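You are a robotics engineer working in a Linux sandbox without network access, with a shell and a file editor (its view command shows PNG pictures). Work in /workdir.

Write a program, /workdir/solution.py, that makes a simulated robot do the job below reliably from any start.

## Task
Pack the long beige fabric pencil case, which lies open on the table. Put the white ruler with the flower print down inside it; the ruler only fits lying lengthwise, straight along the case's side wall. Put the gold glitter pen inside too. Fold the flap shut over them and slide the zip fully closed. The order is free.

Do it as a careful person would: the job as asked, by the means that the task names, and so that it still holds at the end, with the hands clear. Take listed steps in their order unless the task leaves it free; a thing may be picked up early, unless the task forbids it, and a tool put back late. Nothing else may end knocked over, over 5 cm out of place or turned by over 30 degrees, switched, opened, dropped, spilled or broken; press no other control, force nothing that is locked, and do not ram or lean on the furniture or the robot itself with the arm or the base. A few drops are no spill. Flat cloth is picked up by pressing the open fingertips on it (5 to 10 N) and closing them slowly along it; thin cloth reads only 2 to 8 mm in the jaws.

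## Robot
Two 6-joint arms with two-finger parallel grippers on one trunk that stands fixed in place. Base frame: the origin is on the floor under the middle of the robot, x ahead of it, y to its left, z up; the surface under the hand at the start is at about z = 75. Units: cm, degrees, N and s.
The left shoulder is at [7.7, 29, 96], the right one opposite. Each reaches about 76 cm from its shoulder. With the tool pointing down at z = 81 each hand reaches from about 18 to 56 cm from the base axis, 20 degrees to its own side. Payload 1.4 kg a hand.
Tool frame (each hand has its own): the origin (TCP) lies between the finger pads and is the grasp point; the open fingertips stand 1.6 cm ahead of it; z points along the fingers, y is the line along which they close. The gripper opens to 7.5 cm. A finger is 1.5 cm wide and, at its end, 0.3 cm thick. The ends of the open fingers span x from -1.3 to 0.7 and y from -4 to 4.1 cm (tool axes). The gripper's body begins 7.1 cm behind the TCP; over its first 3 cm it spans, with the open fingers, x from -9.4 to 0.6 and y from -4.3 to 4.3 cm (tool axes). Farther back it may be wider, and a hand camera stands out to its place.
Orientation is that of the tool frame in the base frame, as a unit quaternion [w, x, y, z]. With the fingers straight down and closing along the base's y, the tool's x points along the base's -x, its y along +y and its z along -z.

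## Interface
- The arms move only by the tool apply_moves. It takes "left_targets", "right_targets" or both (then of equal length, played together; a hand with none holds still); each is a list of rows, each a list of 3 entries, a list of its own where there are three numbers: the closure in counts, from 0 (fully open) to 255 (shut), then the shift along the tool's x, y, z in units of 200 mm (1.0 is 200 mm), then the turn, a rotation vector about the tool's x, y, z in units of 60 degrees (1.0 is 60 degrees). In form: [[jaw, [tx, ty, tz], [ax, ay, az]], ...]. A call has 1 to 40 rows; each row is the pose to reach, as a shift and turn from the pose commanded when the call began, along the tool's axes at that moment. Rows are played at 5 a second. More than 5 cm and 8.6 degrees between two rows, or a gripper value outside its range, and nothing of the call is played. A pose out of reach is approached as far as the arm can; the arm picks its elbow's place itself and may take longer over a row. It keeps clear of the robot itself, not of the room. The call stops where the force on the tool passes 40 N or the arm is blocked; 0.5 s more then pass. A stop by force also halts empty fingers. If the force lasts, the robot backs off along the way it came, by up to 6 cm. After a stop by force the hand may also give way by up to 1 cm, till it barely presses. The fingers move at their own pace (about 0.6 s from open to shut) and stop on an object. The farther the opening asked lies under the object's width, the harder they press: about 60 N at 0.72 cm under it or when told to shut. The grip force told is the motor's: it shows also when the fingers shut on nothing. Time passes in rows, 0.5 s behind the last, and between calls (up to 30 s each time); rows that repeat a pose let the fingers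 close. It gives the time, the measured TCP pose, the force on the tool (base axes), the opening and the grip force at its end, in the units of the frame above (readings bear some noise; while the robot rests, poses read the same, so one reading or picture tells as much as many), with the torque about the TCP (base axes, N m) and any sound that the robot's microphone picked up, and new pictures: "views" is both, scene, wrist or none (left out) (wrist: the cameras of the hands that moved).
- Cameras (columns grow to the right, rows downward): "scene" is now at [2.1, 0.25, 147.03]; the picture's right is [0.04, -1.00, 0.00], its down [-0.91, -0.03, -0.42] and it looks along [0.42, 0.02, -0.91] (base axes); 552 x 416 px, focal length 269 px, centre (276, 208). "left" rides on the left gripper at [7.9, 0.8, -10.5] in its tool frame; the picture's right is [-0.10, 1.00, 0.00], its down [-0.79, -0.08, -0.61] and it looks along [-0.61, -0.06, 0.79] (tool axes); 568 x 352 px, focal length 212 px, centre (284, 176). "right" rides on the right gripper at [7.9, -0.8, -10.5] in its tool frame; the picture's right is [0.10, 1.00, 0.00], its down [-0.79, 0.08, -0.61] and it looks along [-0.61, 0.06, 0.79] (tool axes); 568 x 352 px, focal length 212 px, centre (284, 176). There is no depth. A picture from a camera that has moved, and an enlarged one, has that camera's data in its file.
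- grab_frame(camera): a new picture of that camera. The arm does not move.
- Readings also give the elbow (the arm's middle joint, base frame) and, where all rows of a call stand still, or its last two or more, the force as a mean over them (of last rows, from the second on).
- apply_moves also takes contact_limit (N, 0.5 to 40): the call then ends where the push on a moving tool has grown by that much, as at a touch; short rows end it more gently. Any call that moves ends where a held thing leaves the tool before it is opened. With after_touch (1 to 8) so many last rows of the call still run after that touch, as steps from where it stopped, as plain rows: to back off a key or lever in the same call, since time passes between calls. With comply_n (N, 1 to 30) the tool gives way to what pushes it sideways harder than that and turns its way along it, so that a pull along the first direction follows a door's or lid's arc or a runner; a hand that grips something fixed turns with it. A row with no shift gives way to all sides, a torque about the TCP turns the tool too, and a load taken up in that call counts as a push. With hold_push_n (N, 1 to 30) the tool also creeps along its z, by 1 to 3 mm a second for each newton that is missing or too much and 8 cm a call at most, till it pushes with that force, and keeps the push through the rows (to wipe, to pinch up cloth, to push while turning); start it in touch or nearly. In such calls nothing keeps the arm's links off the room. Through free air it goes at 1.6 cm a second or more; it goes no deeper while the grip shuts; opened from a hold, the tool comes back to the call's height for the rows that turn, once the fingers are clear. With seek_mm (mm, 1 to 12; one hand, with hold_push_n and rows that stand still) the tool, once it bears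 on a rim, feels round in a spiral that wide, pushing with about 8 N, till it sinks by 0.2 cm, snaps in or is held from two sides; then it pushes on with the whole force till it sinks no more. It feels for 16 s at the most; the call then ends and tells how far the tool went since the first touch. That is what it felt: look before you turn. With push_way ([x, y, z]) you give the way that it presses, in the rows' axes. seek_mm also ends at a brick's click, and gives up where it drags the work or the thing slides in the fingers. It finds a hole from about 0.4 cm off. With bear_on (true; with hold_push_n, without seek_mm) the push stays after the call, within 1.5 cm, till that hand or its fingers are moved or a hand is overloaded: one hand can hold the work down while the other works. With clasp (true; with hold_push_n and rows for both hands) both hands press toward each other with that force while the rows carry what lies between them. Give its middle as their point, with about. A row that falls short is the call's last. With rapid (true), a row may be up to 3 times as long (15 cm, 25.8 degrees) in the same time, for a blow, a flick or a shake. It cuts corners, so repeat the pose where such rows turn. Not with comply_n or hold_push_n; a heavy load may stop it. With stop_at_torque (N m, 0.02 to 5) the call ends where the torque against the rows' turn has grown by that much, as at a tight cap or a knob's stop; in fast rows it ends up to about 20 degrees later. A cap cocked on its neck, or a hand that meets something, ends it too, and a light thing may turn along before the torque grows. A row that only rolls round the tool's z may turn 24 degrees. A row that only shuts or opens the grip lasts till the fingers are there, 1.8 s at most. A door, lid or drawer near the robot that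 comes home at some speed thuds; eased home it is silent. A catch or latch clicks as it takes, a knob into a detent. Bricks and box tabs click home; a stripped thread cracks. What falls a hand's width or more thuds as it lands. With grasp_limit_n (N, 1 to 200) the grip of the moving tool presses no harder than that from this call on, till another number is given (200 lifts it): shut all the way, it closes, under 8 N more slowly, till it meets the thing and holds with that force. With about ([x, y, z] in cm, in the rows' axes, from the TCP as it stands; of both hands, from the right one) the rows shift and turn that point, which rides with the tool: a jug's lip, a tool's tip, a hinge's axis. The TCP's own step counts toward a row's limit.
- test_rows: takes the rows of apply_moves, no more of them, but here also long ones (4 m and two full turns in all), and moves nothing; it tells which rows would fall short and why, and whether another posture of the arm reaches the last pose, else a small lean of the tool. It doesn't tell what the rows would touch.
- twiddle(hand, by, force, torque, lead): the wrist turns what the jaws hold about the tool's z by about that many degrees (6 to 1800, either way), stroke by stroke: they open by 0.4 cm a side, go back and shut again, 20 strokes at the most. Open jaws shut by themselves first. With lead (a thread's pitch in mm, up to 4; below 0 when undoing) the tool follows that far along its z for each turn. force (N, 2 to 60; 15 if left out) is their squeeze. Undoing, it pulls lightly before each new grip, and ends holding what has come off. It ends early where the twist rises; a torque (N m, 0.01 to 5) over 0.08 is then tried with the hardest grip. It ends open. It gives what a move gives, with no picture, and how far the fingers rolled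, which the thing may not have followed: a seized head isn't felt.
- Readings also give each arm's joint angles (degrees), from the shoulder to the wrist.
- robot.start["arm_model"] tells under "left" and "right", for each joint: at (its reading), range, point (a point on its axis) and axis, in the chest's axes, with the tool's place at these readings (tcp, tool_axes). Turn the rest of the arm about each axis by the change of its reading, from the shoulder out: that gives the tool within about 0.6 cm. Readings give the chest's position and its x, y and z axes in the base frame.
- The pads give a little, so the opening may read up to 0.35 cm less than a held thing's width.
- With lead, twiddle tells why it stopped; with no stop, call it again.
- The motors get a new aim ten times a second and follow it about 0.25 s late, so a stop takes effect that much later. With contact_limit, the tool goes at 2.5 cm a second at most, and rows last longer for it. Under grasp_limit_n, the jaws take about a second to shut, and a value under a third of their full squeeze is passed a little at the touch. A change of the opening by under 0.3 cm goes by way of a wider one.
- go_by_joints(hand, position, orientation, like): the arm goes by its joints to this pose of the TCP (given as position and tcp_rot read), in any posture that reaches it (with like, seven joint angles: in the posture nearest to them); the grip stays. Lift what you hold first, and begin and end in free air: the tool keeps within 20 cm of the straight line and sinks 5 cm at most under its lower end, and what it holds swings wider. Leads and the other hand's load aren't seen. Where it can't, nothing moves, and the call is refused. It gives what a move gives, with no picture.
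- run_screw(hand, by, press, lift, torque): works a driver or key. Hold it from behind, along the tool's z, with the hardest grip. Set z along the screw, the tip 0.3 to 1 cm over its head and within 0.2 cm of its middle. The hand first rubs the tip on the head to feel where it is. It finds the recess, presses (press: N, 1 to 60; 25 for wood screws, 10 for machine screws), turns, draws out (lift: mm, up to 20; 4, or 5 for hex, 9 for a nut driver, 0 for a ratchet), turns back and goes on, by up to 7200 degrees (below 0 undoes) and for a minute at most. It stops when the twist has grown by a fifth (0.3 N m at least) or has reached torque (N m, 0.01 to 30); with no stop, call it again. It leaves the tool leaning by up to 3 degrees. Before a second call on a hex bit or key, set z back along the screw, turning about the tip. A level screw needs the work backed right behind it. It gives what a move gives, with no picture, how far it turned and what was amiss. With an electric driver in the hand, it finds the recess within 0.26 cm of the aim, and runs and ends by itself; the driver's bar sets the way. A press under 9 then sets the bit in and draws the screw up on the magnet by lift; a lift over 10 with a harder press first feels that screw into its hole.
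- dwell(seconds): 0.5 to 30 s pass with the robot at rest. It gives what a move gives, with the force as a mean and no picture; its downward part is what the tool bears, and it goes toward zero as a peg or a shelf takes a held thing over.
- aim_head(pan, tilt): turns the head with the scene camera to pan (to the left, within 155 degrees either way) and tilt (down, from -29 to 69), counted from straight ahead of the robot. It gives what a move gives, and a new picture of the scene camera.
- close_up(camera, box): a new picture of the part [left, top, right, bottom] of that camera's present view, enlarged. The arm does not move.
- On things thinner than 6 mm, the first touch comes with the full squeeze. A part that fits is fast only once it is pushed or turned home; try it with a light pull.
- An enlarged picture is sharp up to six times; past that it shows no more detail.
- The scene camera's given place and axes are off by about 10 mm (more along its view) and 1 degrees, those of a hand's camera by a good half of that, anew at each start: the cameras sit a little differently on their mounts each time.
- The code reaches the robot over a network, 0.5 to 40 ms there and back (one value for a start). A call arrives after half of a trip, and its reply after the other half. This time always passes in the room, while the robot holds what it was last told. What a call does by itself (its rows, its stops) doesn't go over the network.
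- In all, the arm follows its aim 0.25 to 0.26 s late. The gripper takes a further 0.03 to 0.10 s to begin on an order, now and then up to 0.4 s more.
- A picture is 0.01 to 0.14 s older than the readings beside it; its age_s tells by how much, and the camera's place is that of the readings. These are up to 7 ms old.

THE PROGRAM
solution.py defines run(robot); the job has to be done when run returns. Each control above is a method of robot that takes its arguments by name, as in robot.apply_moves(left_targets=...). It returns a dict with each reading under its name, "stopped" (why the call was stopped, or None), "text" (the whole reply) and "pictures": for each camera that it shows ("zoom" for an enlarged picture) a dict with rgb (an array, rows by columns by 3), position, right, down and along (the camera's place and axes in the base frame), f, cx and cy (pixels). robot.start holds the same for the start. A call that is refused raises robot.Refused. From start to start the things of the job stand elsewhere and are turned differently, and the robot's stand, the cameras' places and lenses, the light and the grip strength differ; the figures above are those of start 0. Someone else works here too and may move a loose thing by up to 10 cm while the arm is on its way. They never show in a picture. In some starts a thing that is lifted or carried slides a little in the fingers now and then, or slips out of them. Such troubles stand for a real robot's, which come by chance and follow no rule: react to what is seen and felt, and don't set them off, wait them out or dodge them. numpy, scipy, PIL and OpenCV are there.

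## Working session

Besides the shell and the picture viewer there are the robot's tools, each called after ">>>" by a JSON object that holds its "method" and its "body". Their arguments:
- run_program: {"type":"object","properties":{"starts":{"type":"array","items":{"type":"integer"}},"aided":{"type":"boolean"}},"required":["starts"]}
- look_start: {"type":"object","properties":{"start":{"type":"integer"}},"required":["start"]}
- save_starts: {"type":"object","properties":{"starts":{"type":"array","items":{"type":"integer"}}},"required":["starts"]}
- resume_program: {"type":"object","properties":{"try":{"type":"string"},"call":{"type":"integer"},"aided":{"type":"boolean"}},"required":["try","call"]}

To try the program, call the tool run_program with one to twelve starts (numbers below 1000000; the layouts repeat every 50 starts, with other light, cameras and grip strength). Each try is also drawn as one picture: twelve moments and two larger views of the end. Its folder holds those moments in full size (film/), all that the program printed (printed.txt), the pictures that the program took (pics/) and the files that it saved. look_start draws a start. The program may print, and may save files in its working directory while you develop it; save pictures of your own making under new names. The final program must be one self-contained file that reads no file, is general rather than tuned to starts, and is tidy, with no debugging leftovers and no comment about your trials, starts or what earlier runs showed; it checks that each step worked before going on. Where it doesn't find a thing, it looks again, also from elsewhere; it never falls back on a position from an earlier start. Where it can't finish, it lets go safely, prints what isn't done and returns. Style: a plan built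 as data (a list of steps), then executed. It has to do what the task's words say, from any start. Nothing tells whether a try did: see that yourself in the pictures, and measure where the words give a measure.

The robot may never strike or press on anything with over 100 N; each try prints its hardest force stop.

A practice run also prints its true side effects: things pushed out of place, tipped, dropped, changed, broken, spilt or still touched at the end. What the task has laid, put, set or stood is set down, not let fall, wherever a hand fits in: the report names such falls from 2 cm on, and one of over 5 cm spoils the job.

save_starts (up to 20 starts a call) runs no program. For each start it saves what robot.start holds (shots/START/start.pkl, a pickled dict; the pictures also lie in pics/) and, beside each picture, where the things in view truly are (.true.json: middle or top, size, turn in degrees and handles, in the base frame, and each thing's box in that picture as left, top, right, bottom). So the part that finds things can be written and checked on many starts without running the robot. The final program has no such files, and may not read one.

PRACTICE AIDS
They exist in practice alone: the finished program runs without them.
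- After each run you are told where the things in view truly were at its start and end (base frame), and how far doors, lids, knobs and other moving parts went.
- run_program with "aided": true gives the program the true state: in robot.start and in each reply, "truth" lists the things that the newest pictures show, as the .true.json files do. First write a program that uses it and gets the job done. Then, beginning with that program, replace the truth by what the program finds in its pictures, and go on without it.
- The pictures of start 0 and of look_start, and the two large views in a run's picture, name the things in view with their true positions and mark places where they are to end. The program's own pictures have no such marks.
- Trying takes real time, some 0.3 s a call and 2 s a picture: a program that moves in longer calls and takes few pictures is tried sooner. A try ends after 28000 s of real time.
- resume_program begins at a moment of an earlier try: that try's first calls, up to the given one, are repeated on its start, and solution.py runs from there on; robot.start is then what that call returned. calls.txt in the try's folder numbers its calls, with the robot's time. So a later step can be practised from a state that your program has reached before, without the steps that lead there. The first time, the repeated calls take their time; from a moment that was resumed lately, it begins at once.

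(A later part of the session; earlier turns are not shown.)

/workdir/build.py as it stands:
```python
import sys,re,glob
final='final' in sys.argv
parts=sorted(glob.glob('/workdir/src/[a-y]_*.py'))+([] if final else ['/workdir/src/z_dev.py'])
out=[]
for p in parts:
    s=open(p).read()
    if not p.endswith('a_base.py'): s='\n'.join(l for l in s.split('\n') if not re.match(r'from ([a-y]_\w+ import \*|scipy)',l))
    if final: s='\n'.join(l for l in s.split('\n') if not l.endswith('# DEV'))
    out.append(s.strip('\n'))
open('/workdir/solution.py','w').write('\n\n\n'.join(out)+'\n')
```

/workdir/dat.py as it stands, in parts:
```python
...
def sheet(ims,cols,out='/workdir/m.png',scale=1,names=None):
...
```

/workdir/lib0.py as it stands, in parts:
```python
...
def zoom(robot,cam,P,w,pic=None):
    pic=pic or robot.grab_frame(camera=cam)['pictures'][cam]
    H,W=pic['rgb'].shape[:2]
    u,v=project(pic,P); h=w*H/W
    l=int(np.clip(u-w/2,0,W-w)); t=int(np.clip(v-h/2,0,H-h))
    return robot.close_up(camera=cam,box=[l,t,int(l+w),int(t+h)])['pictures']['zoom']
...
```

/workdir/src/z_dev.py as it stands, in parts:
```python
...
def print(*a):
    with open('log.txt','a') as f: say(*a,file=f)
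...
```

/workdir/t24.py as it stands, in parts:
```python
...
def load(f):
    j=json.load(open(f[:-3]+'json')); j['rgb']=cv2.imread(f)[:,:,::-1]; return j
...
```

```bash
cd /workdir && cat src/g_close.py src/h_run.py src/z_dev.py ex15.py lg.py
```

```text
from f_pack import *

NIB = [0.45, 0, TIP]
ZIP_OPEN, ZIP_SHUT = -7.45, 8.55
STRETCHES = [(-3.0, 0), (0.5, 25), (3.5, 25), (ZIP_SHUT + 0.4, 50)]
PRESS, HOLD, DRAW, TUG = np.array([(0, 0, -8), (0, 0, -13), (2.5, 0, 0), (6, 0, 0)])
UPRIGHT = [(abs(pitch) / 2 + abs(lean), turn(x=lean) @ turn(z=flip) @ hand(NIB[0], 0, 0, pitch))
           for flip in (0, 180) for pitch in range(-30, 41, 10) for lean in range(-24, 25, 8)]
LEANING = [((x * x + y * y) / 200, turn(x, y) @ turn(z=z) @ hand(0, 0, 0))
           for x in range(-56, 57, 14) for y in range(-56, 57, 14) for z in range(0, 360, 20) if np.hypot(x, y) < 60]


class Station:
    """A hand, and a way to hold it, for work with some force at some spots on the case."""

    def __init__(self, job, arm, cost, stance, spots, force):
        self.job, self.arm, self.stance = job, arm, stance
        self.poses = [self.at(*spot) for spot in spots]
        self.rating = arm.ease(self.poses) - cost
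        if self.rating > -np.inf:
            self.rating = min(self.rating, arm.ease([arm.strained(self.poses[-1], job.places['case'][:3, :3] @ force)]) - cost)

    def at(self, x, y, z):
        """The tool's pose that puts the lowest point of its fingertips at this spot of the case."""
        return self.job.places['case'] @ shift(x, y, z) @ self.stance

    def spot(self):
        """Where on the case the fingertips are."""
        return carry(inv(self.job.places['case']) @ self.arm.pose, NIB)

    def go_over(self, x, y):
        """Brings the open hand over this spot and looks at the case. Tells whether its flap stands open."""
        self.arm.aim_jaws(7.5)
        self.arm.travel(self.at(x, y, 8.5))
        return sight(self.job, self.arm, 'case', 2)[1] is OPEN_CASE

    def touch(self, gap, way, depth=0.5):
        """Brings the fingertips, this far apart, along the way to the case's top, until they touch it."""
        self.arm.grip(gap, 30)
        self.arm.settle(self.at(*way[0]))
        self.arm.line(*(self.at(*spot) for spot in way[1:]), step=0.5, free=False)
        self.arm.press(depth, depth + 0.7)
        require(self.spot()[2] > 2.7, 'the fingers found no top to the case')

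    def push(self, force, along=0):
        """Pushes with this force, given in the case's axes, and moves so far along the case."""
        axes = self.job.places['case'][:3, :3]
        self.arm.push(axes @ force, along * axes[:, 0])

    def bears(self):
        return self.arm.reading('ft_force')[2] > 4 and 2.3 < self.spot()[2] < 4.7

    def rise(self):
        self.arm.line(shift(z=DESK + 9 - self.arm.goal[2, 3]) @ self.arm.goal, step=1.0, free=False)


def stations(job, arms, stances, spots, force):
    """The stations that reach all these spots, and can push with the force at the last one."""
    every = (Station(job, arm, cost, stance, spots, force) for arm in arms for cost, stance in stances
             if carry(stance, Arm.HOUSING)[:, 2].min() > 0.5)
    return [station for station in every if station.rating > -np.inf]


def fold_flap(job):
    """Sweeps the flap up by closing the fingers round the case, then presses it down."""
    found = stations(job, job.arms, UPRIGHT, [(0, -1, 1.2), (0, -1, 8.5), (0, -1, 4)], PRESS)
    require(found, 'the case is out of reach')
    station = max(found, key=lambda station: station.rating)
    arm, at = station.arm, station.at
    print('station', station.rating, arm.side, dev_stance(station))  # DEV
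    job.other(arm).park()
    station.go_over(0, -0.9)
    job.home = job.places['case']
    arm.settle(at(0, -0.9, 5.5))
    arm.line(at(0, -0.9, 1.5), step=1.0)
    for gap, y in ((6.8, -0.7), (6.1, -0.45), (5.4, -0.2), (5.4, 0)):
        arm.aim_jaws(gap)
        arm.line(at(0, y, 1.5), free=False)
    arm.grip(0, 10)
    note(job, 'squeezed', arm)  # DEV
    arm.grip(6.5)
    arm.line(at(0, 0, 6), step=1.0)
    station.go_over(0, -0.9)
    station.touch(0, [(0, -1.7, 6), (0, -1.5, 4.6), (0, -0.8, 3.7)])
    station.push(PRESS)
    note(job, f'pressed {station.spot()} F {arm.reading("ft_force")}', arm)  # DEV
    pressed = station.bears()
    station.rise()
    require(not station.go_over(0, -0.9) and pressed, 'the flap is not shut')


def side_views(job):
    """Hands, with poses in which their cameras show the whole zip aslant from its side; the best come first."""
    case, views = job.places['case'], {}
    for arm, (cost, stance) in itertools.product(job.arms, LEANING):
        pose = case @ shift(z=4) @ stance @ shift(x=-1.5, z=-7.5)
        eye = (inv(case) @ pose @ arm.mount)[:3, 3] - [0, 0, 4]
        ends = carry(inv(pose @ arm.mount) @ case, [(-9.5, 0, 4.5), (9.5, 0, 4.5)])
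        slant = np.degrees(np.arctan2(eye[1], eye[2]))
        if abs(abs(slant) - 43) < 10 and (abs(ends[:, :2] / ends[:, 2:] + [0, 0.45]) < [1.15, 0.27]).all() and arm.height(pose) > 7.5:
            rating = arm.ease([pose]) - abs(abs(slant) - 43) - abs(eye[0] - 2) - apart(arm.pose, pose)[0] / 8
            views.setdefault((arm, slant > 0), []).append((rating, arm, pose))
    ranked = sorted(map(best, views.values()), key=lambda view: -view[0])
    return [(arm, pose) for rating, arm, pose in ranked if rating > -np.inf]


def slider_signs(view, case, xs):
    """How much the slider's tab, if its middle is at these xs, stands out against the fabric: by its ends and its grey."""
    eye = carry(inv(case), view.pose[:3, 3]) - [0, 0, 4]

    def colours(xs):
        points = prism(xs, [(-eye[1] / eye[2] * up, 4.65) for up in np.arange(-0.3, 0.35, 0.1)]).reshape(len(xs), -1, 3)
        return np.log(sample(view.soft, view.project(carry(case, points))) + 12)

    rear, front = (gaussian_filter(colours(xs + end), (2.8, 0, 0), order=(1, 0, 0)) for end in (-0.72, 0.72))
    overhangs = xs + 0.72 + (xs - eye[0]) * 0.65 / eye[2] > 8.8
    ends = np.where(overhangs, 0.3 * (rear * rear).mean((1, 2)), -(rear * front).mean((1, 2)))
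    warmth = gaussian_filter(colours(xs - 0.35) @ [1, 0, -1], (4, 0))
    return np.sqrt(np.sqrt(np.maximum(ends, 0)) * np.maximum(np.median(warmth, 0) - warmth, 0).mean(1))


def find_slider(job):
    """Where along the case the slider is. It looks from one side after the other until there is little doubt."""
    xs, signs, views = np.arange(-7.8, 8.8, 0.05), 0, side_views(job)
    require(views, 'neither hand can get a view of the zip')
    for arm, pose in views:
        job.other(arm).park()
        arm.aim_jaws(7.5)
        arm.travel(pose)
        view, _ = sight(job, arm, 'case', 5)
        case = job.places['case']
        view = arm.look(box_around(view, carry(case, prism((-9.5, 9.5), [(0, 4), (0, 5)])), 1.05, 95))
        expected = ZIP_OPEN if job.slider is None else carry(inv(case), job.slider)[0]
        signs = signs + slider_signs(view, case, xs) * (1 + 1.5 * np.exp(-((xs - expected) / 1.5) ** 2))
        x = xs[signs.argmax()]
        lead = signs.max() / (signs[abs(xs - x) > 1.8].max() + 0.005)
        dev_slider(job, view, x, signs.max(), lead); print('   expected', round(expected, 2))  # DEV
        if lead > 2.5:
            break
    require(lead > (1 if abs(x - expected) < 1 else 1.5), 'the slider is not seen')
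    return x


def plan_stretch(job, start):
    """A station that draws the slider on from the start, and how far; and one that holds the case down, and where."""
    def drawers(arm, end):
        spots = [(start, 0, 8.5), (end, 0, 8.5), (start, 0, 4), (end + 0.5, 0, 4)]
        for station in stations(job, [arm], UPRIGHT, spots, TUG if end > ZIP_SHUT else DRAW):
            coming = [shift(-3, 9 * SIDES[arm.side], 2) @ pose for pose in station.poses[:2]]
            yield station, np.vstack([arm.balls(pose) for pose in station.poses + coming])

    def holders(arm, x):
        found = stations(job, [arm], LEANING, [(x, 0, 8.5), (x, 0, 3.5)], HOLD)
        return [(station, x, arm.balls(station.at(x, 0, 4))) for station in found]

    ways = []
    for arm in job.arms:
        holds = [hold for x in (-7.6, -4.5, 7.6) for hold in holders(job.other(arm), x)]
        for end, merit in STRETCHES:
            for (drawer, a), (holder, x, b) in itertools.product(drawers(arm, end), holds):
                if end > min(start + 1.5, ZIP_SHUT) and not start - 4 < x < end + 4:
                    room = (cdist(a[:, :3], b[:, :3]) - a[:, 3:] - b[:, 3]).min()
                    if room > 0.5:
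                        ways.append((merit + drawer.rating + 0.7 * holder.rating + 10 * min(room, 2.5), drawer, end, holder, x))
                        ROOM[ways[-1][1:]] = room  # DEV
    require(ways, 'the zip is out of reach')
    _, drawer, end, holder, hold = best(ways)  # DEV
    print(f'stretch {start:.1f} {end:.1f} hold {hold} room {ROOM[best(ways)[1:]]:.1f}', drawer.arm.side, round(drawer.rating), dev_stance(drawer), 'holder', round(holder.rating), dev_stance(holder))  # DEV
    return best(ways)[1:]


def draw_slider(job, start):
    """One hand holds the case down; the other pinches the slider and draws it on. Tells whether that was to its stop."""
    drawer, end, holder, hold = plan_stretch(job, start)
    arm = drawer.arm
    arm.park()
    holder.go_over(hold, 0)
    holder.touch(0, [(hold, 0, 5.3), (hold, 0, 3.7)])
    holder.push(HOLD)
    note(job, f'held {holder.spot()} F {holder.arm.reading("ft_force")}', holder.arm)  # DEV
    drawer.go_over(min(start + 4, end) if drawer.stance[0, 0] > 0 else start, 0)
    slant = abs(drawer.stance[2, 1])
    drawer.touch(2.0, [(start, 0, 5.3), (start, 0, 3.7)], 0.45 + slant)
    z0 = drawer.spot()[2]  # DEV
    arm.settle(shift(z=arm.miss()[2] + 0.13 - slant) @ arm.goal, 0.07)
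    try:
        arm.grip(0)
    except Trouble:
        holder.push(HOLD)
    note(job, f'pinched {drawer.spot()} from {z0:.2f}', arm); dev_holder(holder, arm)  # DEV
    require(0.2 < arm.gap < 0.8, 'the fingers missed the slider')
    offset = drawer.spot()[0] - start
    stages = [(DRAW, x) for x in np.linspace(start, end, int((end - start) / 3) + 2)[1:]]
    for force, x in stages + [(TUG, end)] * (end > ZIP_SHUT):
        require(holder.bears(), 'the case is not held down')
        drawer.push(force, np.clip(x + offset - drawer.spot()[0], 0, 3.5))
        note(job, f'drawn {x:.1f} {drawer.spot()} F {arm.reading("ft_force")}', arm)  # DEV
        job.slider = carry(job.places['case'], drawer.spot() - [offset, 0, 0])
        require(arm.gap > 0.2, 'the slider slipped out')
    dev_holder(holder, arm)  # DEV
    drawer.push(DRAW / 3)
    arm.grip(2.2)
    for station in (drawer, holder):
        station.rise()
        station.arm.park()
    note(job, 'zipped', arm)  # DEV
    return end > ZIP_SHUT


def close_zip(job):
    """Closes the zip stretch by stretch, until the slider has been drawn against its stop and is seen there."""
    home = False
    for _ in range(7):
        x = find_slider(job)
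        if home and x > ZIP_SHUT - 0.45:
            return
        home = draw_slider(job, x)
    raise Trouble('the slider does not go all the way')


def put_back(job):
    """Looks whether the work has pushed the case away from its place, and if so lifts it back there."""
    for _ in range(3):
        distance, angle = apart(job.places['case'], job.home)
        if distance < 3 and angle < 15:
            return
        found = stations(job, job.arms, [(cost, stance) for cost, stance in UPRIGHT if abs(stance[2, 1]) < 0.2],
                         [(0, 0, 8.5), (0, 0, 1.0)], PRESS / 8)
        require(found, 'the case is out of reach')
        station = max(found, key=lambda station: station.rating + station.arm.ease([job.home @ shift(z=2) @ station.stance]))
        arm, home = station.arm, job.home @ shift(z=1) @ station.stance
        job.other(arm).park()
        station.go_over(0, 0)
        arm.settle(station.at(0, 0, 5.5))
        arm.line(station.at(0, 0, 1), step=1.0)
        arm.grip(0, 10)
        require(arm.gap > 4, 'the fingers missed the case')
        arm.line(station.at(0, 0, 2), shift(z=1) @ home, shift(z=-0.3) @ home, step=1.0, free=False)
        arm.grip(7.5)
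        station.rise()
        job.places['case'] = job.home
        station.go_over(0, 0)
    raise Trouble('the case is out of its place')
from g_close import *


def clear_hands(job):
    """Lays down what the hands still hold, and takes them away from the things."""
    job.reply = job.robot.dwell(seconds=0.5)
    for arm in job.arms:
        if arm.load and not arm.holds:
            job.places[arm.load], arm.load = arm.pose @ arm.held, None
    for arm in sorted(job.arms, key=lambda arm: arm.load is not None):
        with contextlib.suppress(Trouble):
            if arm.height(arm.pose) < 13:
                if not arm.load:
                    arm.grip(arm.gap + 0.7)
                arm.goal = arm.pose
                arm.line(arm.goal @ shift(z=-5), step=1.0, free=False)
        with contextlib.suppress(Trouble):
            arm.line(shift(z=max(CARRY_HEIGHT - arm.height(arm.goal), 0)) @ arm.goal)
        if arm.load:
            set_down(job, arm)
        arm.park()


PLAN = [('find the case, the ruler and the pen', survey, 3),
        ('measure the arms against the case', calibrate, 4),
        ('put the ruler into the case', pack_ruler, 25),
        ('put the pen into the case', pack_pen, 15),
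        ('fold the flap shut', fold_flap, 4),
        ('close the zip', close_zip, 8),
        ('leave the case in its place', put_back, 3),
        ('take the hands away', clear_hands, 3)]


def attempt(job, task, step, tries):
    """Does a step; after a trouble it clears the hands, looks at the desk anew and tries again."""
    for count in range(tries):
        try:
            if count:
                clear_hands(job)
                survey(job)
            step(job)
            return True
        except (Trouble, job.robot.Refused) as trouble:
            print(f'Trying to {task}: {trouble}')
            say(f'[{job.reply["t"]:.0f}] {step.__name__}: {str(trouble)[:100]}'); dev_trouble(job)  # DEV
    return False


def run(robot):
    job = Job(robot)
    dev_start(job)  # DEV
    for index, (task, step, tries) in enumerate(PLAN):
        if not attempt(job, task, step, tries):
            attempt(job, *PLAN[-1])
            print('Not done:', '; '.join(task for task, _, _ in PLAN[index:-1]))
            dev_end(job)  # DEV
            return
    print('The ruler and the pen are in the case, and its zip is closed.')
    dev_end(job)  # DEV
import pickle
np.set_printoptions(precision=2,suppress=True,linewidth=170)
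NAMES={'ruler':'floral ruler','pen':'glitter pen','case':'pencil case'}
KNOWN={}; LOG=[]
say=print
def print(*a):
    with open('log.txt','a') as f: say(*a,file=f)
def truth(job):
    r=job.robot.test_rows(left_targets=[[0,[0,0,0],[0,0,0]]]); now={}
    for t in r.get('truth') or []:
        if 'top' not in t: now[t['name']]=t
    KNOWN.update(now); return now
def true_case():
    c=KNOWN['pencil case']; return shift(*c['centre'])@turn(z=c['yaw'])@shift(z=-2)
def centre(job,name): return np.array([0,0,{'ruler':.1,'pen':.55,'case':2}[name]])
def note(job,tag,arm,name=None):
    T=truth(job); name=name or arm.load; s=f"  [{job.reply['t']:.0f}s] {tag} {arm.side[0]} gap {arm.gap:.2f} miss {arm.miss()}"
    if 'pencil case' in KNOWN:
        C=true_case()
        if name and NAMES[name] in T:
            t=T[NAMES[name]]; s+=f" | {name} in case {carry(inv(C),t['centre'])} z{np.array(t['foot_top_z'])-75} yaw {(t['yaw']-KNOWN['pencil case']['yaw']+90*(name=='ruler')+90)%180-90:.0f} tilt {t['tilt']}"
            if tag=='let go' and name=='pen' and NAMES['ruler'] in T: s+=f" RULER tilt {T[NAMES['ruler']]['tilt']}"
            if arm.load: s+=f" err(tool) {carry(inv(arm.pose),t['centre'])-carry(arm.held,centre(job,name))}"
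        if 'pencil case' in T:
            c=T['pencil case']; d=inv(job.places['case'])@C; s+=f" | case {d[:3,3]} {rotation_vector(d)[2]:.0f} t{c['tilt']}"
        s+=''.join(f" {n[12:]} {T[n]['now']}" for n in ('pencil case flap','pencil case zip') if n in T)
    print(s)
def dev_draw(view,shape,pose,tag):
    rel=inv(view.pose)@pose; P,n=outline(view,rel,shape,.4); u=view.pixels(carry(rel,P)); im=view.rgb.astype(np.uint8)[:,:,::-1].copy()
    for p,k,o in zip(u,n,view.sees(u)):
        if o: cv2.line(im,tuple((p*16).astype(int)),tuple(((p+k*2.5)*16).astype(int)),(0,255,0),1,cv2.LINE_AA,4)
    cv2.imwrite(f'v{len(LOG):02d}_{tag}.jpg',im)
def dev_sight(job,arm,name,view,quality,pose,shape):
    T=truth(job); t=T.get(NAMES[name]); d=inv(job.places[name])@pose
    print(f"  sight {name} {arm.side[0]} q {quality:.2f} change {d[:3,3]} {rotation_vector(d)}",'err '+str(carry(inv(pose),t['centre'])-centre(job,name)) if t else '')
    dev_draw(view,shape,pose,name)
    LOG.append(dict(kind='sight',name=name,side=arm.side,rgb=view.rgb.astype(np.uint8),cam=view.pose,f=view.f,tool=arm.pose,gap=arm.gap,load=arm.load,held=arm.held,guess=job.places[name],pose=pose,truth=T))
def dev_load(arm,view,quality,pose):
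    job=JOB[0]
    T=truth(job); t=T.get(NAMES[arm.load]); d=inv(arm.pose@arm.held)@pose
    print(f"  load {arm.side[0]} q {quality:.2f} change {d[:3,3]} {rotation_vector(d)}",'err '+str(carry(inv(pose),t['centre'])-centre(job,arm.load)) if t else '')
    dev_draw(view,SHAPES[arm.load][0],pose,'load')
    LOG.append(dict(kind='load',name=arm.load,side=arm.side,rgb=view.rgb.astype(np.uint8),cam=view.pose,f=view.f,tool=arm.pose,gap=arm.gap,held=arm.held,pose=pose,truth=T))
def dev_end(job):
    pickle.dump(LOG,open('log.pkl','wb'))
    job.robot.aim_head(pan=150,tilt=-20)

JOB=[]
def dev_start(job): JOB.append(job)
def dev_trouble(job):
    T=truth(job)
    if 'pencil case' in KNOWN:
        for n in ('ruler','pen'):
            if NAMES[n] in T and n in job.loose:
                t=T[NAMES[n]]; print(f"    {n} at {np.array(t['centre'])} in case {carry(inv(true_case()),t['centre'])} z{np.array(t['foot_top_z'])-75} yaw {(t['yaw']-KNOWN['pencil case']['yaw']+90*(n=='ruler')+90)%180-90:.0f} tilt {t['tilt']}")
def dev_slider(job,view,x,a,b):
    truth(job); z=KNOWN.get('pencil case zip',{}).get('now',np.nan)
    print(f'  slider {x:.2f} true {8.55-z:.2f} sign {a:.3f} {b:.3f}')
    LOG.append(dict(kind='slider',rgb=view.rgb.astype(np.uint8),cam=view.pose,f=view.f,centre=view.centre,pose=job.places['case'],zip=z,x=x))
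def dev_stance(s):
    z=-s.stance[:3,2]; return f"[lean {np.degrees(np.arctan2(z[0],z[2])):.0f} {np.degrees(np.arctan2(z[1],z[2])):.0f} cam {np.degrees(np.arctan2(s.stance[1,0],s.stance[0,0])):.0f}]"
def dev_holder(holder,arm):
    print(f"      holder {holder.spot()} F {np.array(holder.arm.reading('ft_force'))} drawer F {np.array(arm.reading('ft_force'))}")
ROOM={}

_put_in=put_in; DROPPED=[]
def put_in(job,arm,path,gaps,lean):
    if arm.load=='pen' and not DROPPED:
        DROPPED.append(1); goal=path()[0]; d=apart(arm.pose,goal)[0]
        left=[0,2,4,6,3,5,1][int(abs(job.places['case'][1,3])*100)%7]
        mid=between(arm.pose,goal,1,200); mid=mid[max(len(mid)-1-left,0)]
        arm.travel(frame(mid[:3,3],goal[:3,:3])); arm.grip(1.8); arm.grip(0); say('dropped',left)
        raise Trouble('test drop')
    _put_in(job,arm,path,gaps,lean)
import sys,re
for d in sys.argv[2:]:
    print('==',d)
    for l in open(d+'/log.txt'):
        if re.search(sys.argv[1],l):
            l=re.sub(r'\s+',' ',l); l=re.sub(r'\[ ','[',l); l=re.sub(r' \]',']',l); l=re.sub(r'(\d\.\d\d)\d+',r'\1',l); print(l[:210])
```

```bash
cd /workdir && python build.py final && ls runs | tail -12 && python lg.py 'pen|survey|Trying|set down|taken|pressed|squeezed' runs/036_start245 | cut -c1-200 | head -70
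```

```text
035_start237
035_start238
035_start239
035_start240
035_start291
036_start243
036_start244
036_start245
036_start246
036_start247
036_start248
036_start249
== runs/036_start245
survey case [1.75] 
survey ruler [1.85] 
survey pen [1.62, 1.55, 1.54] 
Trying to put the ruler into the case: the left arm stopped short: stopped in row 10 (left hand): the held thing left the tool; the commanded pose is now the measured one 
 pen at [39.2 -34.8 75.6] in case [-20.8 9.59 0.6] z[0. 1.2] yaw -43 tilt 0 
survey case [1.73] 
survey ruler [1.85] 
survey pen [1.63, 1.55, 1.56] 
 [149s] taken r gap 0.09 miss [-0. -0. -0.02] | ruler in case [29.71 -10.1 8.4] z[5.4 11.4] yaw -84 tilt 37 err(tool) [0.78 0.45 1.33] | case [1.01 -0.87 -0.] -1 t0 flap 110.0 zip 16.0 
pen plan 33 0 right (0, -10, 180) 
 sight pen r q 0.83 change [-0.62 1.04 0.] [-0.01 -0.05 -2.28] err [1.25 -0.71 0.04] 
 sight pen r q 0.88 change [-0.2 0.03 0.01] [-0. 0.05 -0.95] err [1.46 -0.71 0.04] 
 [190s] gripped r gap 0.98 miss [-0.08 -0. 0.64] | pen in case [-20.62 9.5 0.6] z[0. 1.2] yaw -43 tilt 0 err(tool) [-1.49 -0.77 -0.38] | case [1.24 -0.66 -0.12] 3 t0 flap 110.0 zip 16.0 
Trying to put the pen into the case: the right arm stopped short: stopped in row 7 (right hand): the held thing left the tool; the commanded pose is now the measured one 
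 pen at [39. -35.7 75.6] in case [-21.35 10.06 0.6] z[0. 1.2] yaw -42 tilt 0 
survey case [1.73] 
survey pen [1.62, 1.57, 1.51] 
pen plan 32 0 right (0, -10, 180) 
 sight pen r q 0.85 change [-0.35 1.1 -0.02] [-0.01 0. -2.31] err [1.15 -0.77 0.07] 
 sight pen r q 0.90 change [0.06 0.03 -0.04] [-0.01 0.01 -0.83] err [1.11 -0.78 0.11] 
 [225s] gripped r gap 0.99 miss [-0.02 0.07 0.67] | pen in case [-21.35 10.06 0.6] z[0. 1.3] yaw -42 tilt 0 err(tool) [-1.05 -0.79 -0.36] | case [1.01 -0.8 -0.] -0 t0 flap 110.0 zip 16.0 
 [227s] lifted r gap 0.97 miss [0.1 0.06 0.02] | pen in case [-21.26 10.02 7.8] z[7.2 8.5] yaw -41 tilt 0 err(tool) [-1.11 -0.67 -0.28] | case [1.01 -0.8 -0.] -0 t0 flap 110.0 zip 16.0 
Trying to put the pen into the case: test drop 
 pen at [40.2 -14.9 80.1] in case [-3. 0.19 5.1] z[4. 6.1] yaw -1 tilt 4 
survey case [1.73] 
survey pen [1.4, 1.38, 1.33] 
survey pen [1.37, 1.32, 0.71] 
survey pen [1.4, 1.37, 1.01] 
pen plan 24 0 right (10, -10, 180) 
 sight pen r q 0.84 change [0.73 -0.64 -0.01] [-0. 0.01 -2.87] err [-22.87 14.18 4.55] 
 sight pen r q 0.91 change [1.25 -1.03 0.] [-0.01 -0.23 -0.37] err [-24.2 15.05 4.65] 
Trying to put the pen into the case: the pen has moved 
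 pen at [40.2 -14.9 80.1] in case [-3. 0.19 5.1] z[4. 6.1] yaw -1 tilt 4 
survey case [1.73] 
survey pen [1.39, 1.38, 1.02] 
survey pen [1.37, 1.33, 0.76] 
survey pen [1.39, 1.38, 1.03] 
survey pen [1.38, 1.35, 1.27] 
survey pen [1.38, 1.36, 1.08] 
survey pen [1.3, 0.79, 0.97] 
Trying to put the pen into the case: the pen is not seen on the desk 
 pen at [40.2 -14.9 80.1] in case [-3. 0.19 5.1] z[4. 6.1] yaw -1 tilt 4 
survey case [1.73] 
survey pen [1.39, 1.37, 1.01] 
survey pen [1.38, 1.31, 0.97] 
survey pen [1.41, 1.37, 1.03] 
pen plan 28 0 right (10, -10, 180) 
 sight pen r q 0.85 change [1.95 -1.55 0.01] [0. 0.01 -2.63] err [-23.4 15.16 4.53] 
 sight pen r q 0.82 change [0.99 0.05 -0.04] [-0.03 -0.2 -0.4] err [-24.47 14.93 4.67] 
Trying to put the pen into the case: the fingers missed the pen 
 pen at [40.2 -14.9 80.1] in case [-3. 0.19 5.1] z[4. 6.1] yaw -1 tilt 4 
survey case [1.73] 
survey pen [0.99, 1.0, 1.01] 
survey pen [0.75, 0.75, 0.96] 
survey pen [1.1, 1.0, 1.08] 
survey pen [0.72, 0.72, 0.67] 
survey pen [1.09, 1.03, 1.01] 
survey pen [0.82, 0.78, 0.97] 
Trying to put the pen into the case: the pen is not seen on the desk 
 pen at [40.2 -14.9 80.1] in case [-3. 0.19 5.1] z[4. 6.1] yaw -1 tilt 4 
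survey case [1.74] 
survey pen [1.02, 0.99, 0.99] 
survey pen [0.76, 0.77, 0.73] 
survey pen [1.03, 1.1, 1.06] 
survey pen [0.73, 0.72, 0.92] 
survey pen [1.04, 1.07, 1.02] 
survey pen [0.84, 0.78, 0.8] 
Trying to put the pen into the case: the pen is not seen on the desk 
 pen at [40.2 -14.9 80.1] in case [-3. 0.19 5.1] z[4. 6.1] yaw -1 tilt 4 
```

```bash
cd /workdir && python lg.py 'pen|Trying|set down|taken|pressed|squeezed' runs/036_start249 | cut -c1-200 | head -30;  python lg.py 'pen|Trying|set down|taken|pressed|squeezed|slider [-0-9]' runs/036_start246 | cut -c1-200 | head -50; ls runs/036_start246 runs/036_start246/film
```

```text
== runs/036_start249
survey pen [1.66, 1.66, 1.6] 
 [112s] taken r gap 0.13 miss [-0.05 0.21 0.05] | ruler in case [-21.93 7.52 8.8] z[7.7 9.9] yaw -69 tilt 33 err(tool) [-1.87 -0.46 -0.43] | case [0.16 1.89 -0.] 1 t0 flap 110.0 zip 16.0 
pen plan 33 0 right (0, -10, 180) 
 sight pen r q 0.92 change [0.06 -0.11 -0.1] [-0.01 0.13 -0.88] err [-0.45 -1.58 0.15] 
 sight pen r q 0.96 change [0.27 0.1 -0.22] [-0. 0.29 0.37] err [-0.73 -1.67 0.37] 
 [154s] gripped r gap 0.98 miss [-0.28 -0.2 0.68] | pen in case [17.05 -1.01 0.6] z[0. 1.2] yaw 28 tilt 0 err(tool) [0.67 -1.76 -0.58] | case [0.03 1.76 -0.15] 0 t0 flap 110.0 
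 [156s] lifted r gap 0.98 miss [0.05 -0.02 -0.31] | pen in case [17.04 -0.91 7.4] z[6.7 8.] yaw 28 tilt 1 err(tool) [0.74 -1.51 -0.49] | case [0.03 1.76 -0.15] 0 t0 flap 110.0 
Trying to put the pen into the case: test drop 
 pen at [34.2 0.4 77.5] in case [1.95 -1.33 2.5] z[0.5 4.6] yaw -1 tilt 12 
survey pen [1.42, 1.2, 1.04] 
pen plan 32 0 right (10, -10, 180) 
 sight pen r q 0.80 change [-1.26 -0.15 0.06] [-0. -0.11 -0.43] err [-24.74 28.63 1.94] 
 sight pen r q 0.84 change [0.76 -0.26 -0.12] [-0.01 0.15 -0.28] err [-25.65 28.77 1.95] 
Trying to put the pen into the case: the fingers missed the pen 
 pen at [34.2 0.4 77.5] in case [1.95 -1.33 2.5] z[0.5 4.6] yaw -1 tilt 12 
survey pen [1.2, 1.05, 1.18] 
survey pen [0.83, 0.79, 0.99] 
survey pen [1.05, 1.32, 1.03] 
survey pen [1.19, 1.09, 0.97] 
survey pen [1.05, 1.0, 1.04] 
survey pen [0.79, 0.8, 0.98] 
Trying to put the pen into the case: the pen is not seen on the desk 
 pen at [34.2 0.4 77.5] in case [1.95 -1.33 2.5] z[0.5 4.6] yaw -1 tilt 12 
survey pen [1.02, 1.0, 1.31] 
survey pen [0.76, 0.74, 0.7] 
survey pen [1.32, 1.04, 1.31] 
survey pen [1.17, 0.75, 0.76] 
survey pen [1.02, 1.06, 1.1] 
survey pen [0.8, 0.81, 0.79] 
== runs/036_start246
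survey pen [1.64, 1.59, 1.56] 
 [117s] taken r gap 0.13 miss [-0.18 0.19 -0.01] | ruler in case [-1.54 -22.15 8.8] z[7.8 9.8] yaw 14 tilt 33 err(tool) [-1.47 -0.42 -0.55] | case [-1.15 0.46 0.] -1 t0 flap 110.0 zip 16.0 
pen plan 37 180 left (0, -20, 180) 
 sight pen l q 0.94 change [-0.11 -0.12 -0.06] [0. 0.18 -0.76] err [-0.23 1. 0.11] 
 sight pen l q 0.98 change [0.41 -0.04 -0.] [0. 0.02 -0.04] err [-0.64 1.04 0.11] 
 [155s] gripped l gap 0.99 miss [0.03 -0.2 0.68] | pen in case [11.75 17.24 0.6] z[0. 1.2] yaw -86 tilt 0 err(tool) [0.84 1.05 -0.11] | case [-1.19 0.45 0.05] -1 t0 flap 110.0 
 [157s] lifted l gap 0.99 miss [-0.03 0.06 -0.54] | pen in case [11.83 17.03 6.9] z[6.1 7.6] yaw -86 tilt 1 err(tool) [0.79 1. 0.] | case [-1.19 0.45 0.05] -1 t0 flap 110.0 
Trying to put the pen into the case: test drop 
 pen at [40.4 7.2 77.6] in case [3.3 -0.09 2.6] z[0.1 5.2] yaw -4 tilt 154 
survey pen [1.11, 1.1, 1.04] 
survey pen [0.76, 0.7, 0.71] 
survey pen [1.07, 1.05, 1.08] 
survey pen [0.67, 1.08, 1.18] 
survey pen [1.1, 1.1, 1.02] 
survey pen [0.77, 0.91, 0.76] 
The pen fell at the opening of the case and is not on the desk: it is taken to be inside. 
 [200s] squeezed l gap 4.70 miss [0.07 -0.02 0.05] | case [-1.53 0.34 -0.18] -1 t0 flap 21.4 zip 16.0 
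 [214s] pressed [-0.17 -0.89 3.9] F [2.9, -1.1, 9.6] l gap 0.03 miss [0. 0. 0.] | case [-1.28 0.54 -0.19] -1 t0 flap 19.0 zip 16.0 
 slider -7.20 true -7.45 sign 0.14 9.93 
Trying to close the zip: the fingers missed the slider 
 slider -7.20 true -7.45 sign 0.18 8.74 
Trying to close the zip: the fingers missed the slider 
 slider -7.25 true -7.45 sign 0.16 11.53 
 slider -7.05 true -7.25 sign 0.14 7.75 
 slider -6.75 true -6.98 sign 0.16 11.93 
 slider -6.60 true -6.80 sign 0.16 10.13 
 slider -6.40 true -6.59 sign 0.14 9.59 
 slider -6.20 true -6.37 sign 0.13 8.52 
 slider -5.95 true -6.19 sign 0.13 7.20 
Trying to close the zip: the slider does not go all the way 
 slider -2.80 true -2.99 sign 0.15 6.86 
 slider 5.35 true 5.29 sign 0.09 5.83 
Trying to close the zip: the fingers missed the slider 
 slider 5.30 true 5.29 sign 0.10 7.21 
Trying to close the zip: the fingers missed the slider 
 slider 5.35 true 5.29 sign 0.10 6.63 
Trying to close the zip: the fingers missed the slider 
 slider 5.35 true 5.29 sign 0.12 9.93 
Trying to close the zip: the fingers missed the slider 
 slider 5.40 true 5.29 sign 0.12 9.02 
Trying to close the zip: the fingers missed the slider 
runs/036_start246:
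calls.txt
film
film.png
log.pkl
log.txt
pics
printed.txt
solution.py
v00_ruler.jpg
v01_ruler.jpg
v02_load.jpg
v03_load.jpg
v04_case.jpg
v05_pen.jpg
v06_pen.jpg
v07_case.jpg
v08_case.jpg
v09_case.jpg
v10_case.jpg
v12_case.jpg
v13_case.jpg
v14_case.jpg
v16_case.jpg
v17_case.jpg
v18_case.jpg
v20_case.jpg
v21_case.jpg
v22_case.jpg
v24_case.jpg
v25_case.jpg
v26_case.jpg
v28_case.jpg
v29_case.jpg
v30_case.jpg
v32_case.jpg
v33_case.jpg
v34_case.jpg
v36_case.jpg
v37_case.jpg
v38_case.jpg
v40_case.jpg
v41_case.jpg
v42_case.jpg
v44_case.jpg
v45_case.jpg
v46_case.jpg
v48_case.jpg
v49_case.jpg
v50_case.jpg
v52_case.jpg
v53_case.jpg
v54_case.jpg
v56_case.jpg
v57_case.jpg
v58_case.jpg
v60_case.jpg
v61_case.jpg
v62_case.jpg
v64_case.jpg
v65_case.jpg
v66_case.jpg
v68_case.jpg
v69_case.jpg

runs/036_start246/film:
00_0s.png
01_63s.png
02_118s.png
03_179s.png
04_243s.png
05_358s.png
06_494s.png
07_730s.png
08_847s.png
09_1010s.png
10_1133s.png
11_1206s.png
```

```bash
cd /workdir && ls runs/036_start249/*.jpg runs/036_start245/*pen.jpg | head -40; cat dat.py | head -40; cat t24.py
```

```text
runs/036_start245/v07_pen.jpg
runs/036_start245/v08_pen.jpg
runs/036_start245/v09_pen.jpg
runs/036_start245/v10_pen.jpg
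runs/036_start245/v11_pen.jpg
runs/036_start245/v12_pen.jpg
runs/036_start245/v13_pen.jpg
runs/036_start245/v14_pen.jpg
runs/036_start249/v00_ruler.jpg
runs/036_start249/v01_ruler.jpg
runs/036_start249/v02_load.jpg
runs/036_start249/v03_load.jpg
runs/036_start249/v04_case.jpg
runs/036_start249/v05_pen.jpg
runs/036_start249/v06_pen.jpg
runs/036_start249/v07_pen.jpg
runs/036_start249/v08_pen.jpg
import pickle,glob,sys,numpy as np,cv2
sys.path.insert(0,'/workdir/src')
def data(s): return pickle.load(open(sorted(glob.glob(f'/workdir/runs/0*_start{s}/data.pkl'))[-1],'rb'))
def sheet(ims,cols,out='/workdir/m.png',scale=1,names=None):
    ims=[cv2.resize(np.ascontiguousarray(i),None,fx=scale,fy=scale,interpolation=cv2.INTER_AREA) for i in ims]
    h=max(i.shape[0] for i in ims); w=max(i.shape[1] for i in ims); M=np.zeros(((len(ims)+cols-1)//cols*h,cols*w,3),np.uint8)
    for k,i in enumerate(ims):
        if i.ndim==2: i=np.dstack([i]*3)
        i=i[:,:,::-1].copy()
        if names: cv2.putText(i,str(names[k]),(3,12),0,.42,(0,255,0),1)
        M[k//cols*h:k//cols*h+i.shape[0],k%cols*w:k%cols*w+i.shape[1]]=i
    cv2.imwrite(out,M)
from dat import *
from b_vision import *
import json
def load(f):
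    j=json.load(open(f[:-3]+'json')); j['rgb']=cv2.imread(f)[:,:,::-1]; return j
def draw(view,shape,pose,col=(0,255,0),im=None):
    rel=inv(view.pose)@pose; P,n=outline(view,rel,shape,.4); u=view.pixels(carry(rel,P)); im=view.rgb.astype(np.uint8).copy() if im is None else im
    for p,k in zip(u,n): cv2.line(im,tuple((p*16).astype(int)),tuple(((p+k*2.5)*16).astype(int)),col,1,cv2.LINE_AA,4)
    return im
if __name__=='__main__':
    d='/workdir/runs/029_start182/pics/'; v=View(load(d+'004_scene.png'))
    c=sorted([p for yy in (-30,0,30) for p in rough_places(v,OPEN_CASE,shift(42,yy,75),(20,15),np.arange(0,360,6),3,.3)],key=lambda p:-p[0])[:3]
    ims=[]
    for k,(s,g) in enumerate(c):
        z=View(load(d+f'00{5+k}_zoom.png')); q,p=refine(z,OPEN_CASE,g,[1,1,.01,.01,.01,4]); print(s,g[:2,3],np.degrees(np.arctan2(g[1,0],g[0,0])),q,p[:2,3])
        ims.append(draw(z,OPEN_CASE,p,im=draw(z,OPEN_CASE,g,(255,0,0)))[60:340])
        if k==0: ims.append((z.likeness(OPEN_CASE,inv(z.pose)@g)*255).astype(np.uint8)[60:340])
    sheet(ims,2)
```

```bash
cd /workdir && python -c "
from dat import *
fs=['runs/036_start249/v05_pen.jpg','runs/036_start249/v07_pen.jpg','runs/036_start245/v09_pen.jpg','runs/036_start245/v11_pen.jpg']
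sheet([cv2.imread(f)[:,:,::-1] for f in fs],2)"
```

```text
(no output)
```

View /workdir/m.png

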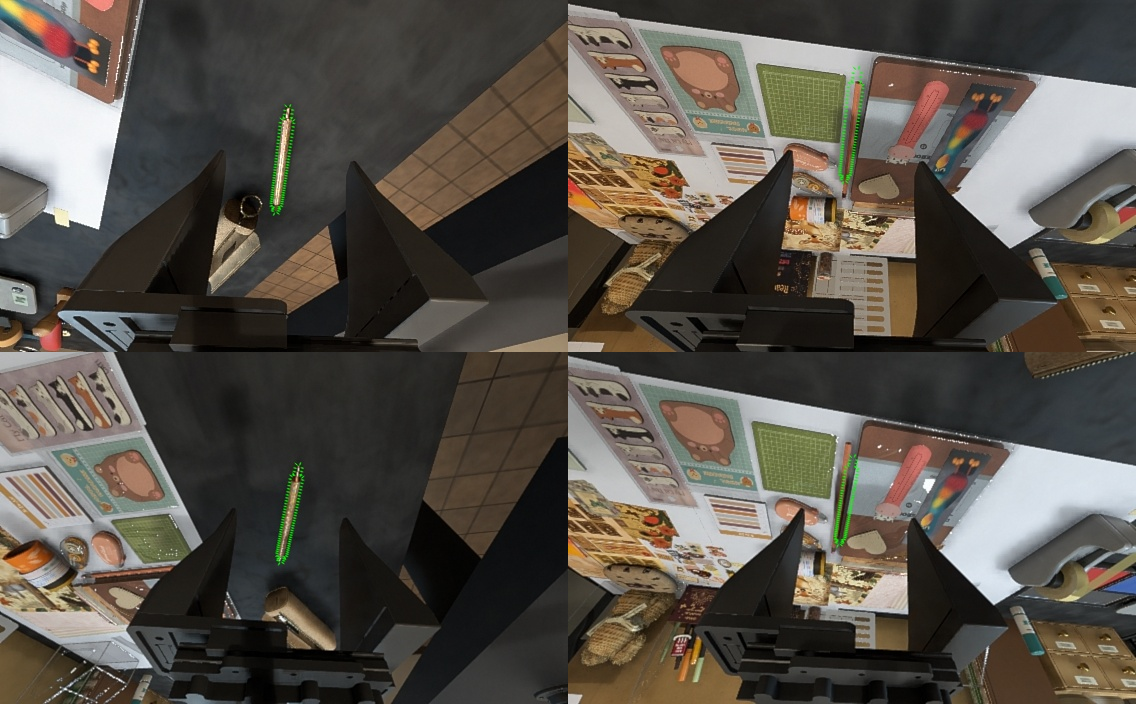

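```bash
cd /workdir && python -c "
from dat import *
import pickle
L=pickle.load(open('runs/036_start246/log.pkl','rb'))
ims=[L[k]['rgb'] for k in (7,8,9)]
fs=sorted(glob.glob('runs/036_start245/pics/*zoom.png')); print(len(fs))
for d in ('245','249','246'):
    s=sorted(glob.glob(f'runs/036_start{d}/pics/*scene.png')); print(d,len(s),s[-1])
    im=cv2.imread(s[-3 if d!='246' else -1])[:,:,::-1]; ims.append(im[64:416])
sheet(ims,3)"; python lg.py 'pressed' runs/03[345]_* | grep -v == | cut -c1-110 | head -30
```

```text
243
245 42 runs/036_start245/pics/537_scene.png
249 43 runs/036_start249/pics/497_scene.png
246 13 runs/036_start246/pics/879_scene.png
 [217s] pressed [0.14 -0.98 3.76] F [-0.5, 1.0, 10.5] l gap 0.00 miss [0. 0. 0.] | case [-0.86 1.2 0.09] -1 t0
 [277s] pressed [0.25 -0.87 3.48] F [-1.9, 1.3, 11.1] l gap 0.00 miss [0. 0. 0.] | case [-0.13 0.37 -0.05] -0 
 [199s] pressed [0.01 -0.9 3.52] F [1.1, -0.6, 10.8] r gap 0.00 miss [0. 0. 0.] | case [-0.08 0.41 -0.01] 2 t0
 [252s] pressed [-0. -0.87 3.68] F [-2.6, -0.2, 10.6] l gap 0.00 miss [0. 0. 0.] | case [-0.19 0.64 -0.07] 2 t
 [222s] pressed [-0.11 -0.9 3.63] F [-1.8, 0.3, 10.7] l gap 0.01 miss [0. 0. 0.] | case [-0.07 0.59 -0.17] -1 
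 [202s] pressed [-0.18 -0.81 3.47] F [-0.1, 1.9, 9.0] l gap 0.00 miss [0. 0. 0.] | case [1.02 -0.73 -0.06] -0 
 [202s] pressed [0.16 -1.13 3.57] F [0.5, 1.4, 11.9] l gap 0.00 miss [0. 0. 0.] | case [0.56 0.03 -0.37] 3 t0 
 [209s] pressed [-0. -0.7 3.45] F [-4.9, -2.4, 10.0] r gap 0.00 miss [0. 0. 0.] | case [0.25 1.31 -0.27] -1 t0
 [243s] pressed [0.13 -0.94 3.6] F [-1.1, 0.9, 9.3] l gap 0.00 miss [0. 0. 0.] | case [0.92 -0.32 0.02] -0 t0 
 [205s] pressed [0. -0.77 3.57] F [-3.8, 1.2, 9.1] l gap 0.01 miss [0. 0. 0.] | case [-0.96 0.7 -0.07] 1 t0 fl
 [212s] pressed [-0.19 -0.94 3.8] F [2.5, 0.4, 11.3] r gap 0.00 miss [0. 0. 0.] | case [-0.8 -0.04 0.18] -1 t0
 [218s] pressed [0.04 -0.73 3.22] F [2.4, -2.0, 10.4] l gap 0.00 miss [0. 0. 0.] | case [-0.55 0.09 -0.36] 1 t
 [250s] pressed [-0.03 -0.67 3.31] F [-3.9, 2.5, 8.4] l gap 0.00 miss [0. 0. 0.] | case [-1.26 -1.79 -0.08] -3
 [209s] pressed [0.01 -0.86 3.25] F [0.5, 0.1, 9.3] l gap 0.00 miss [0. 0. 0.] | case [-0.72 1.68 -0.33] -0 t0
 [208s] pressed [-0.07 -0.71 3.42] F [-2.7, 1.4, 9.7] l gap 0.01 miss [0. 0. 0.] | case [1.25 1.52 -0.22] 1 t0
 [242s] pressed [-0.67 -0.91 3.64] F [4.7, -1.7, 7.6] l gap 0.00 miss [0. 0. 0.] | case [-1.59 0.58 -0.33] 2 t
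 [297s] pressed [0.26 -0.9 3.29] F [1.1, 2.5, 10.5] r gap 0.01 miss [0. 0. 0.] | case [-0.79 0.18 -0.15] 0 t0 
 [188s] pressed [-0.07 -0.82 3.55] F [0.5, -0.7, 10.7] l gap 0.03 miss [0. 0. 0.] | case [-0.43 0.83 -0.24] 0 
 [191s] pressed [-0. -0.72 3.51] F [0.7, 1.2, 10.1] r gap 0.00 miss [0. 0. 0.] | case [-0.69 0.64 -0.29] 2 t0 
 [373s] pressed [-0.05 -0.89 3.51] F [-2.4, 2.4, 10.3] l gap 0.02 miss [0. 0. 0.] | case [0.19 -0.76 -0.18] 1 
 [205s] pressed [-0.04 -0.97 3.52] F [1.5, 0.0, 9.5] l gap 0.00 miss [0. 0. 0.] | case [-1.51 -0.12 -0.06] -2 
 [197s] pressed [0.02 -0.65 3.43] F [2.8, -2.3, 9.6] l gap 0.01 miss [0. 0. 0.] | case [-1.02 0.19 -0.08] 0 t0
 [292s] pressed [0.09 -0.65 3.35] F [-2.3, -1.1, 9.2] r gap 0.00 miss [0. 0. 0.] | case [0.61 -0.56 -0.04] 1 t
 [197s] pressed [-0.19 -1.13 3.65] F [-3.0, 0.7, 8.6] l gap 0.00 miss [0. 0. 0.] | case [-0.5 -0.2 -0.12] 2 t0
```

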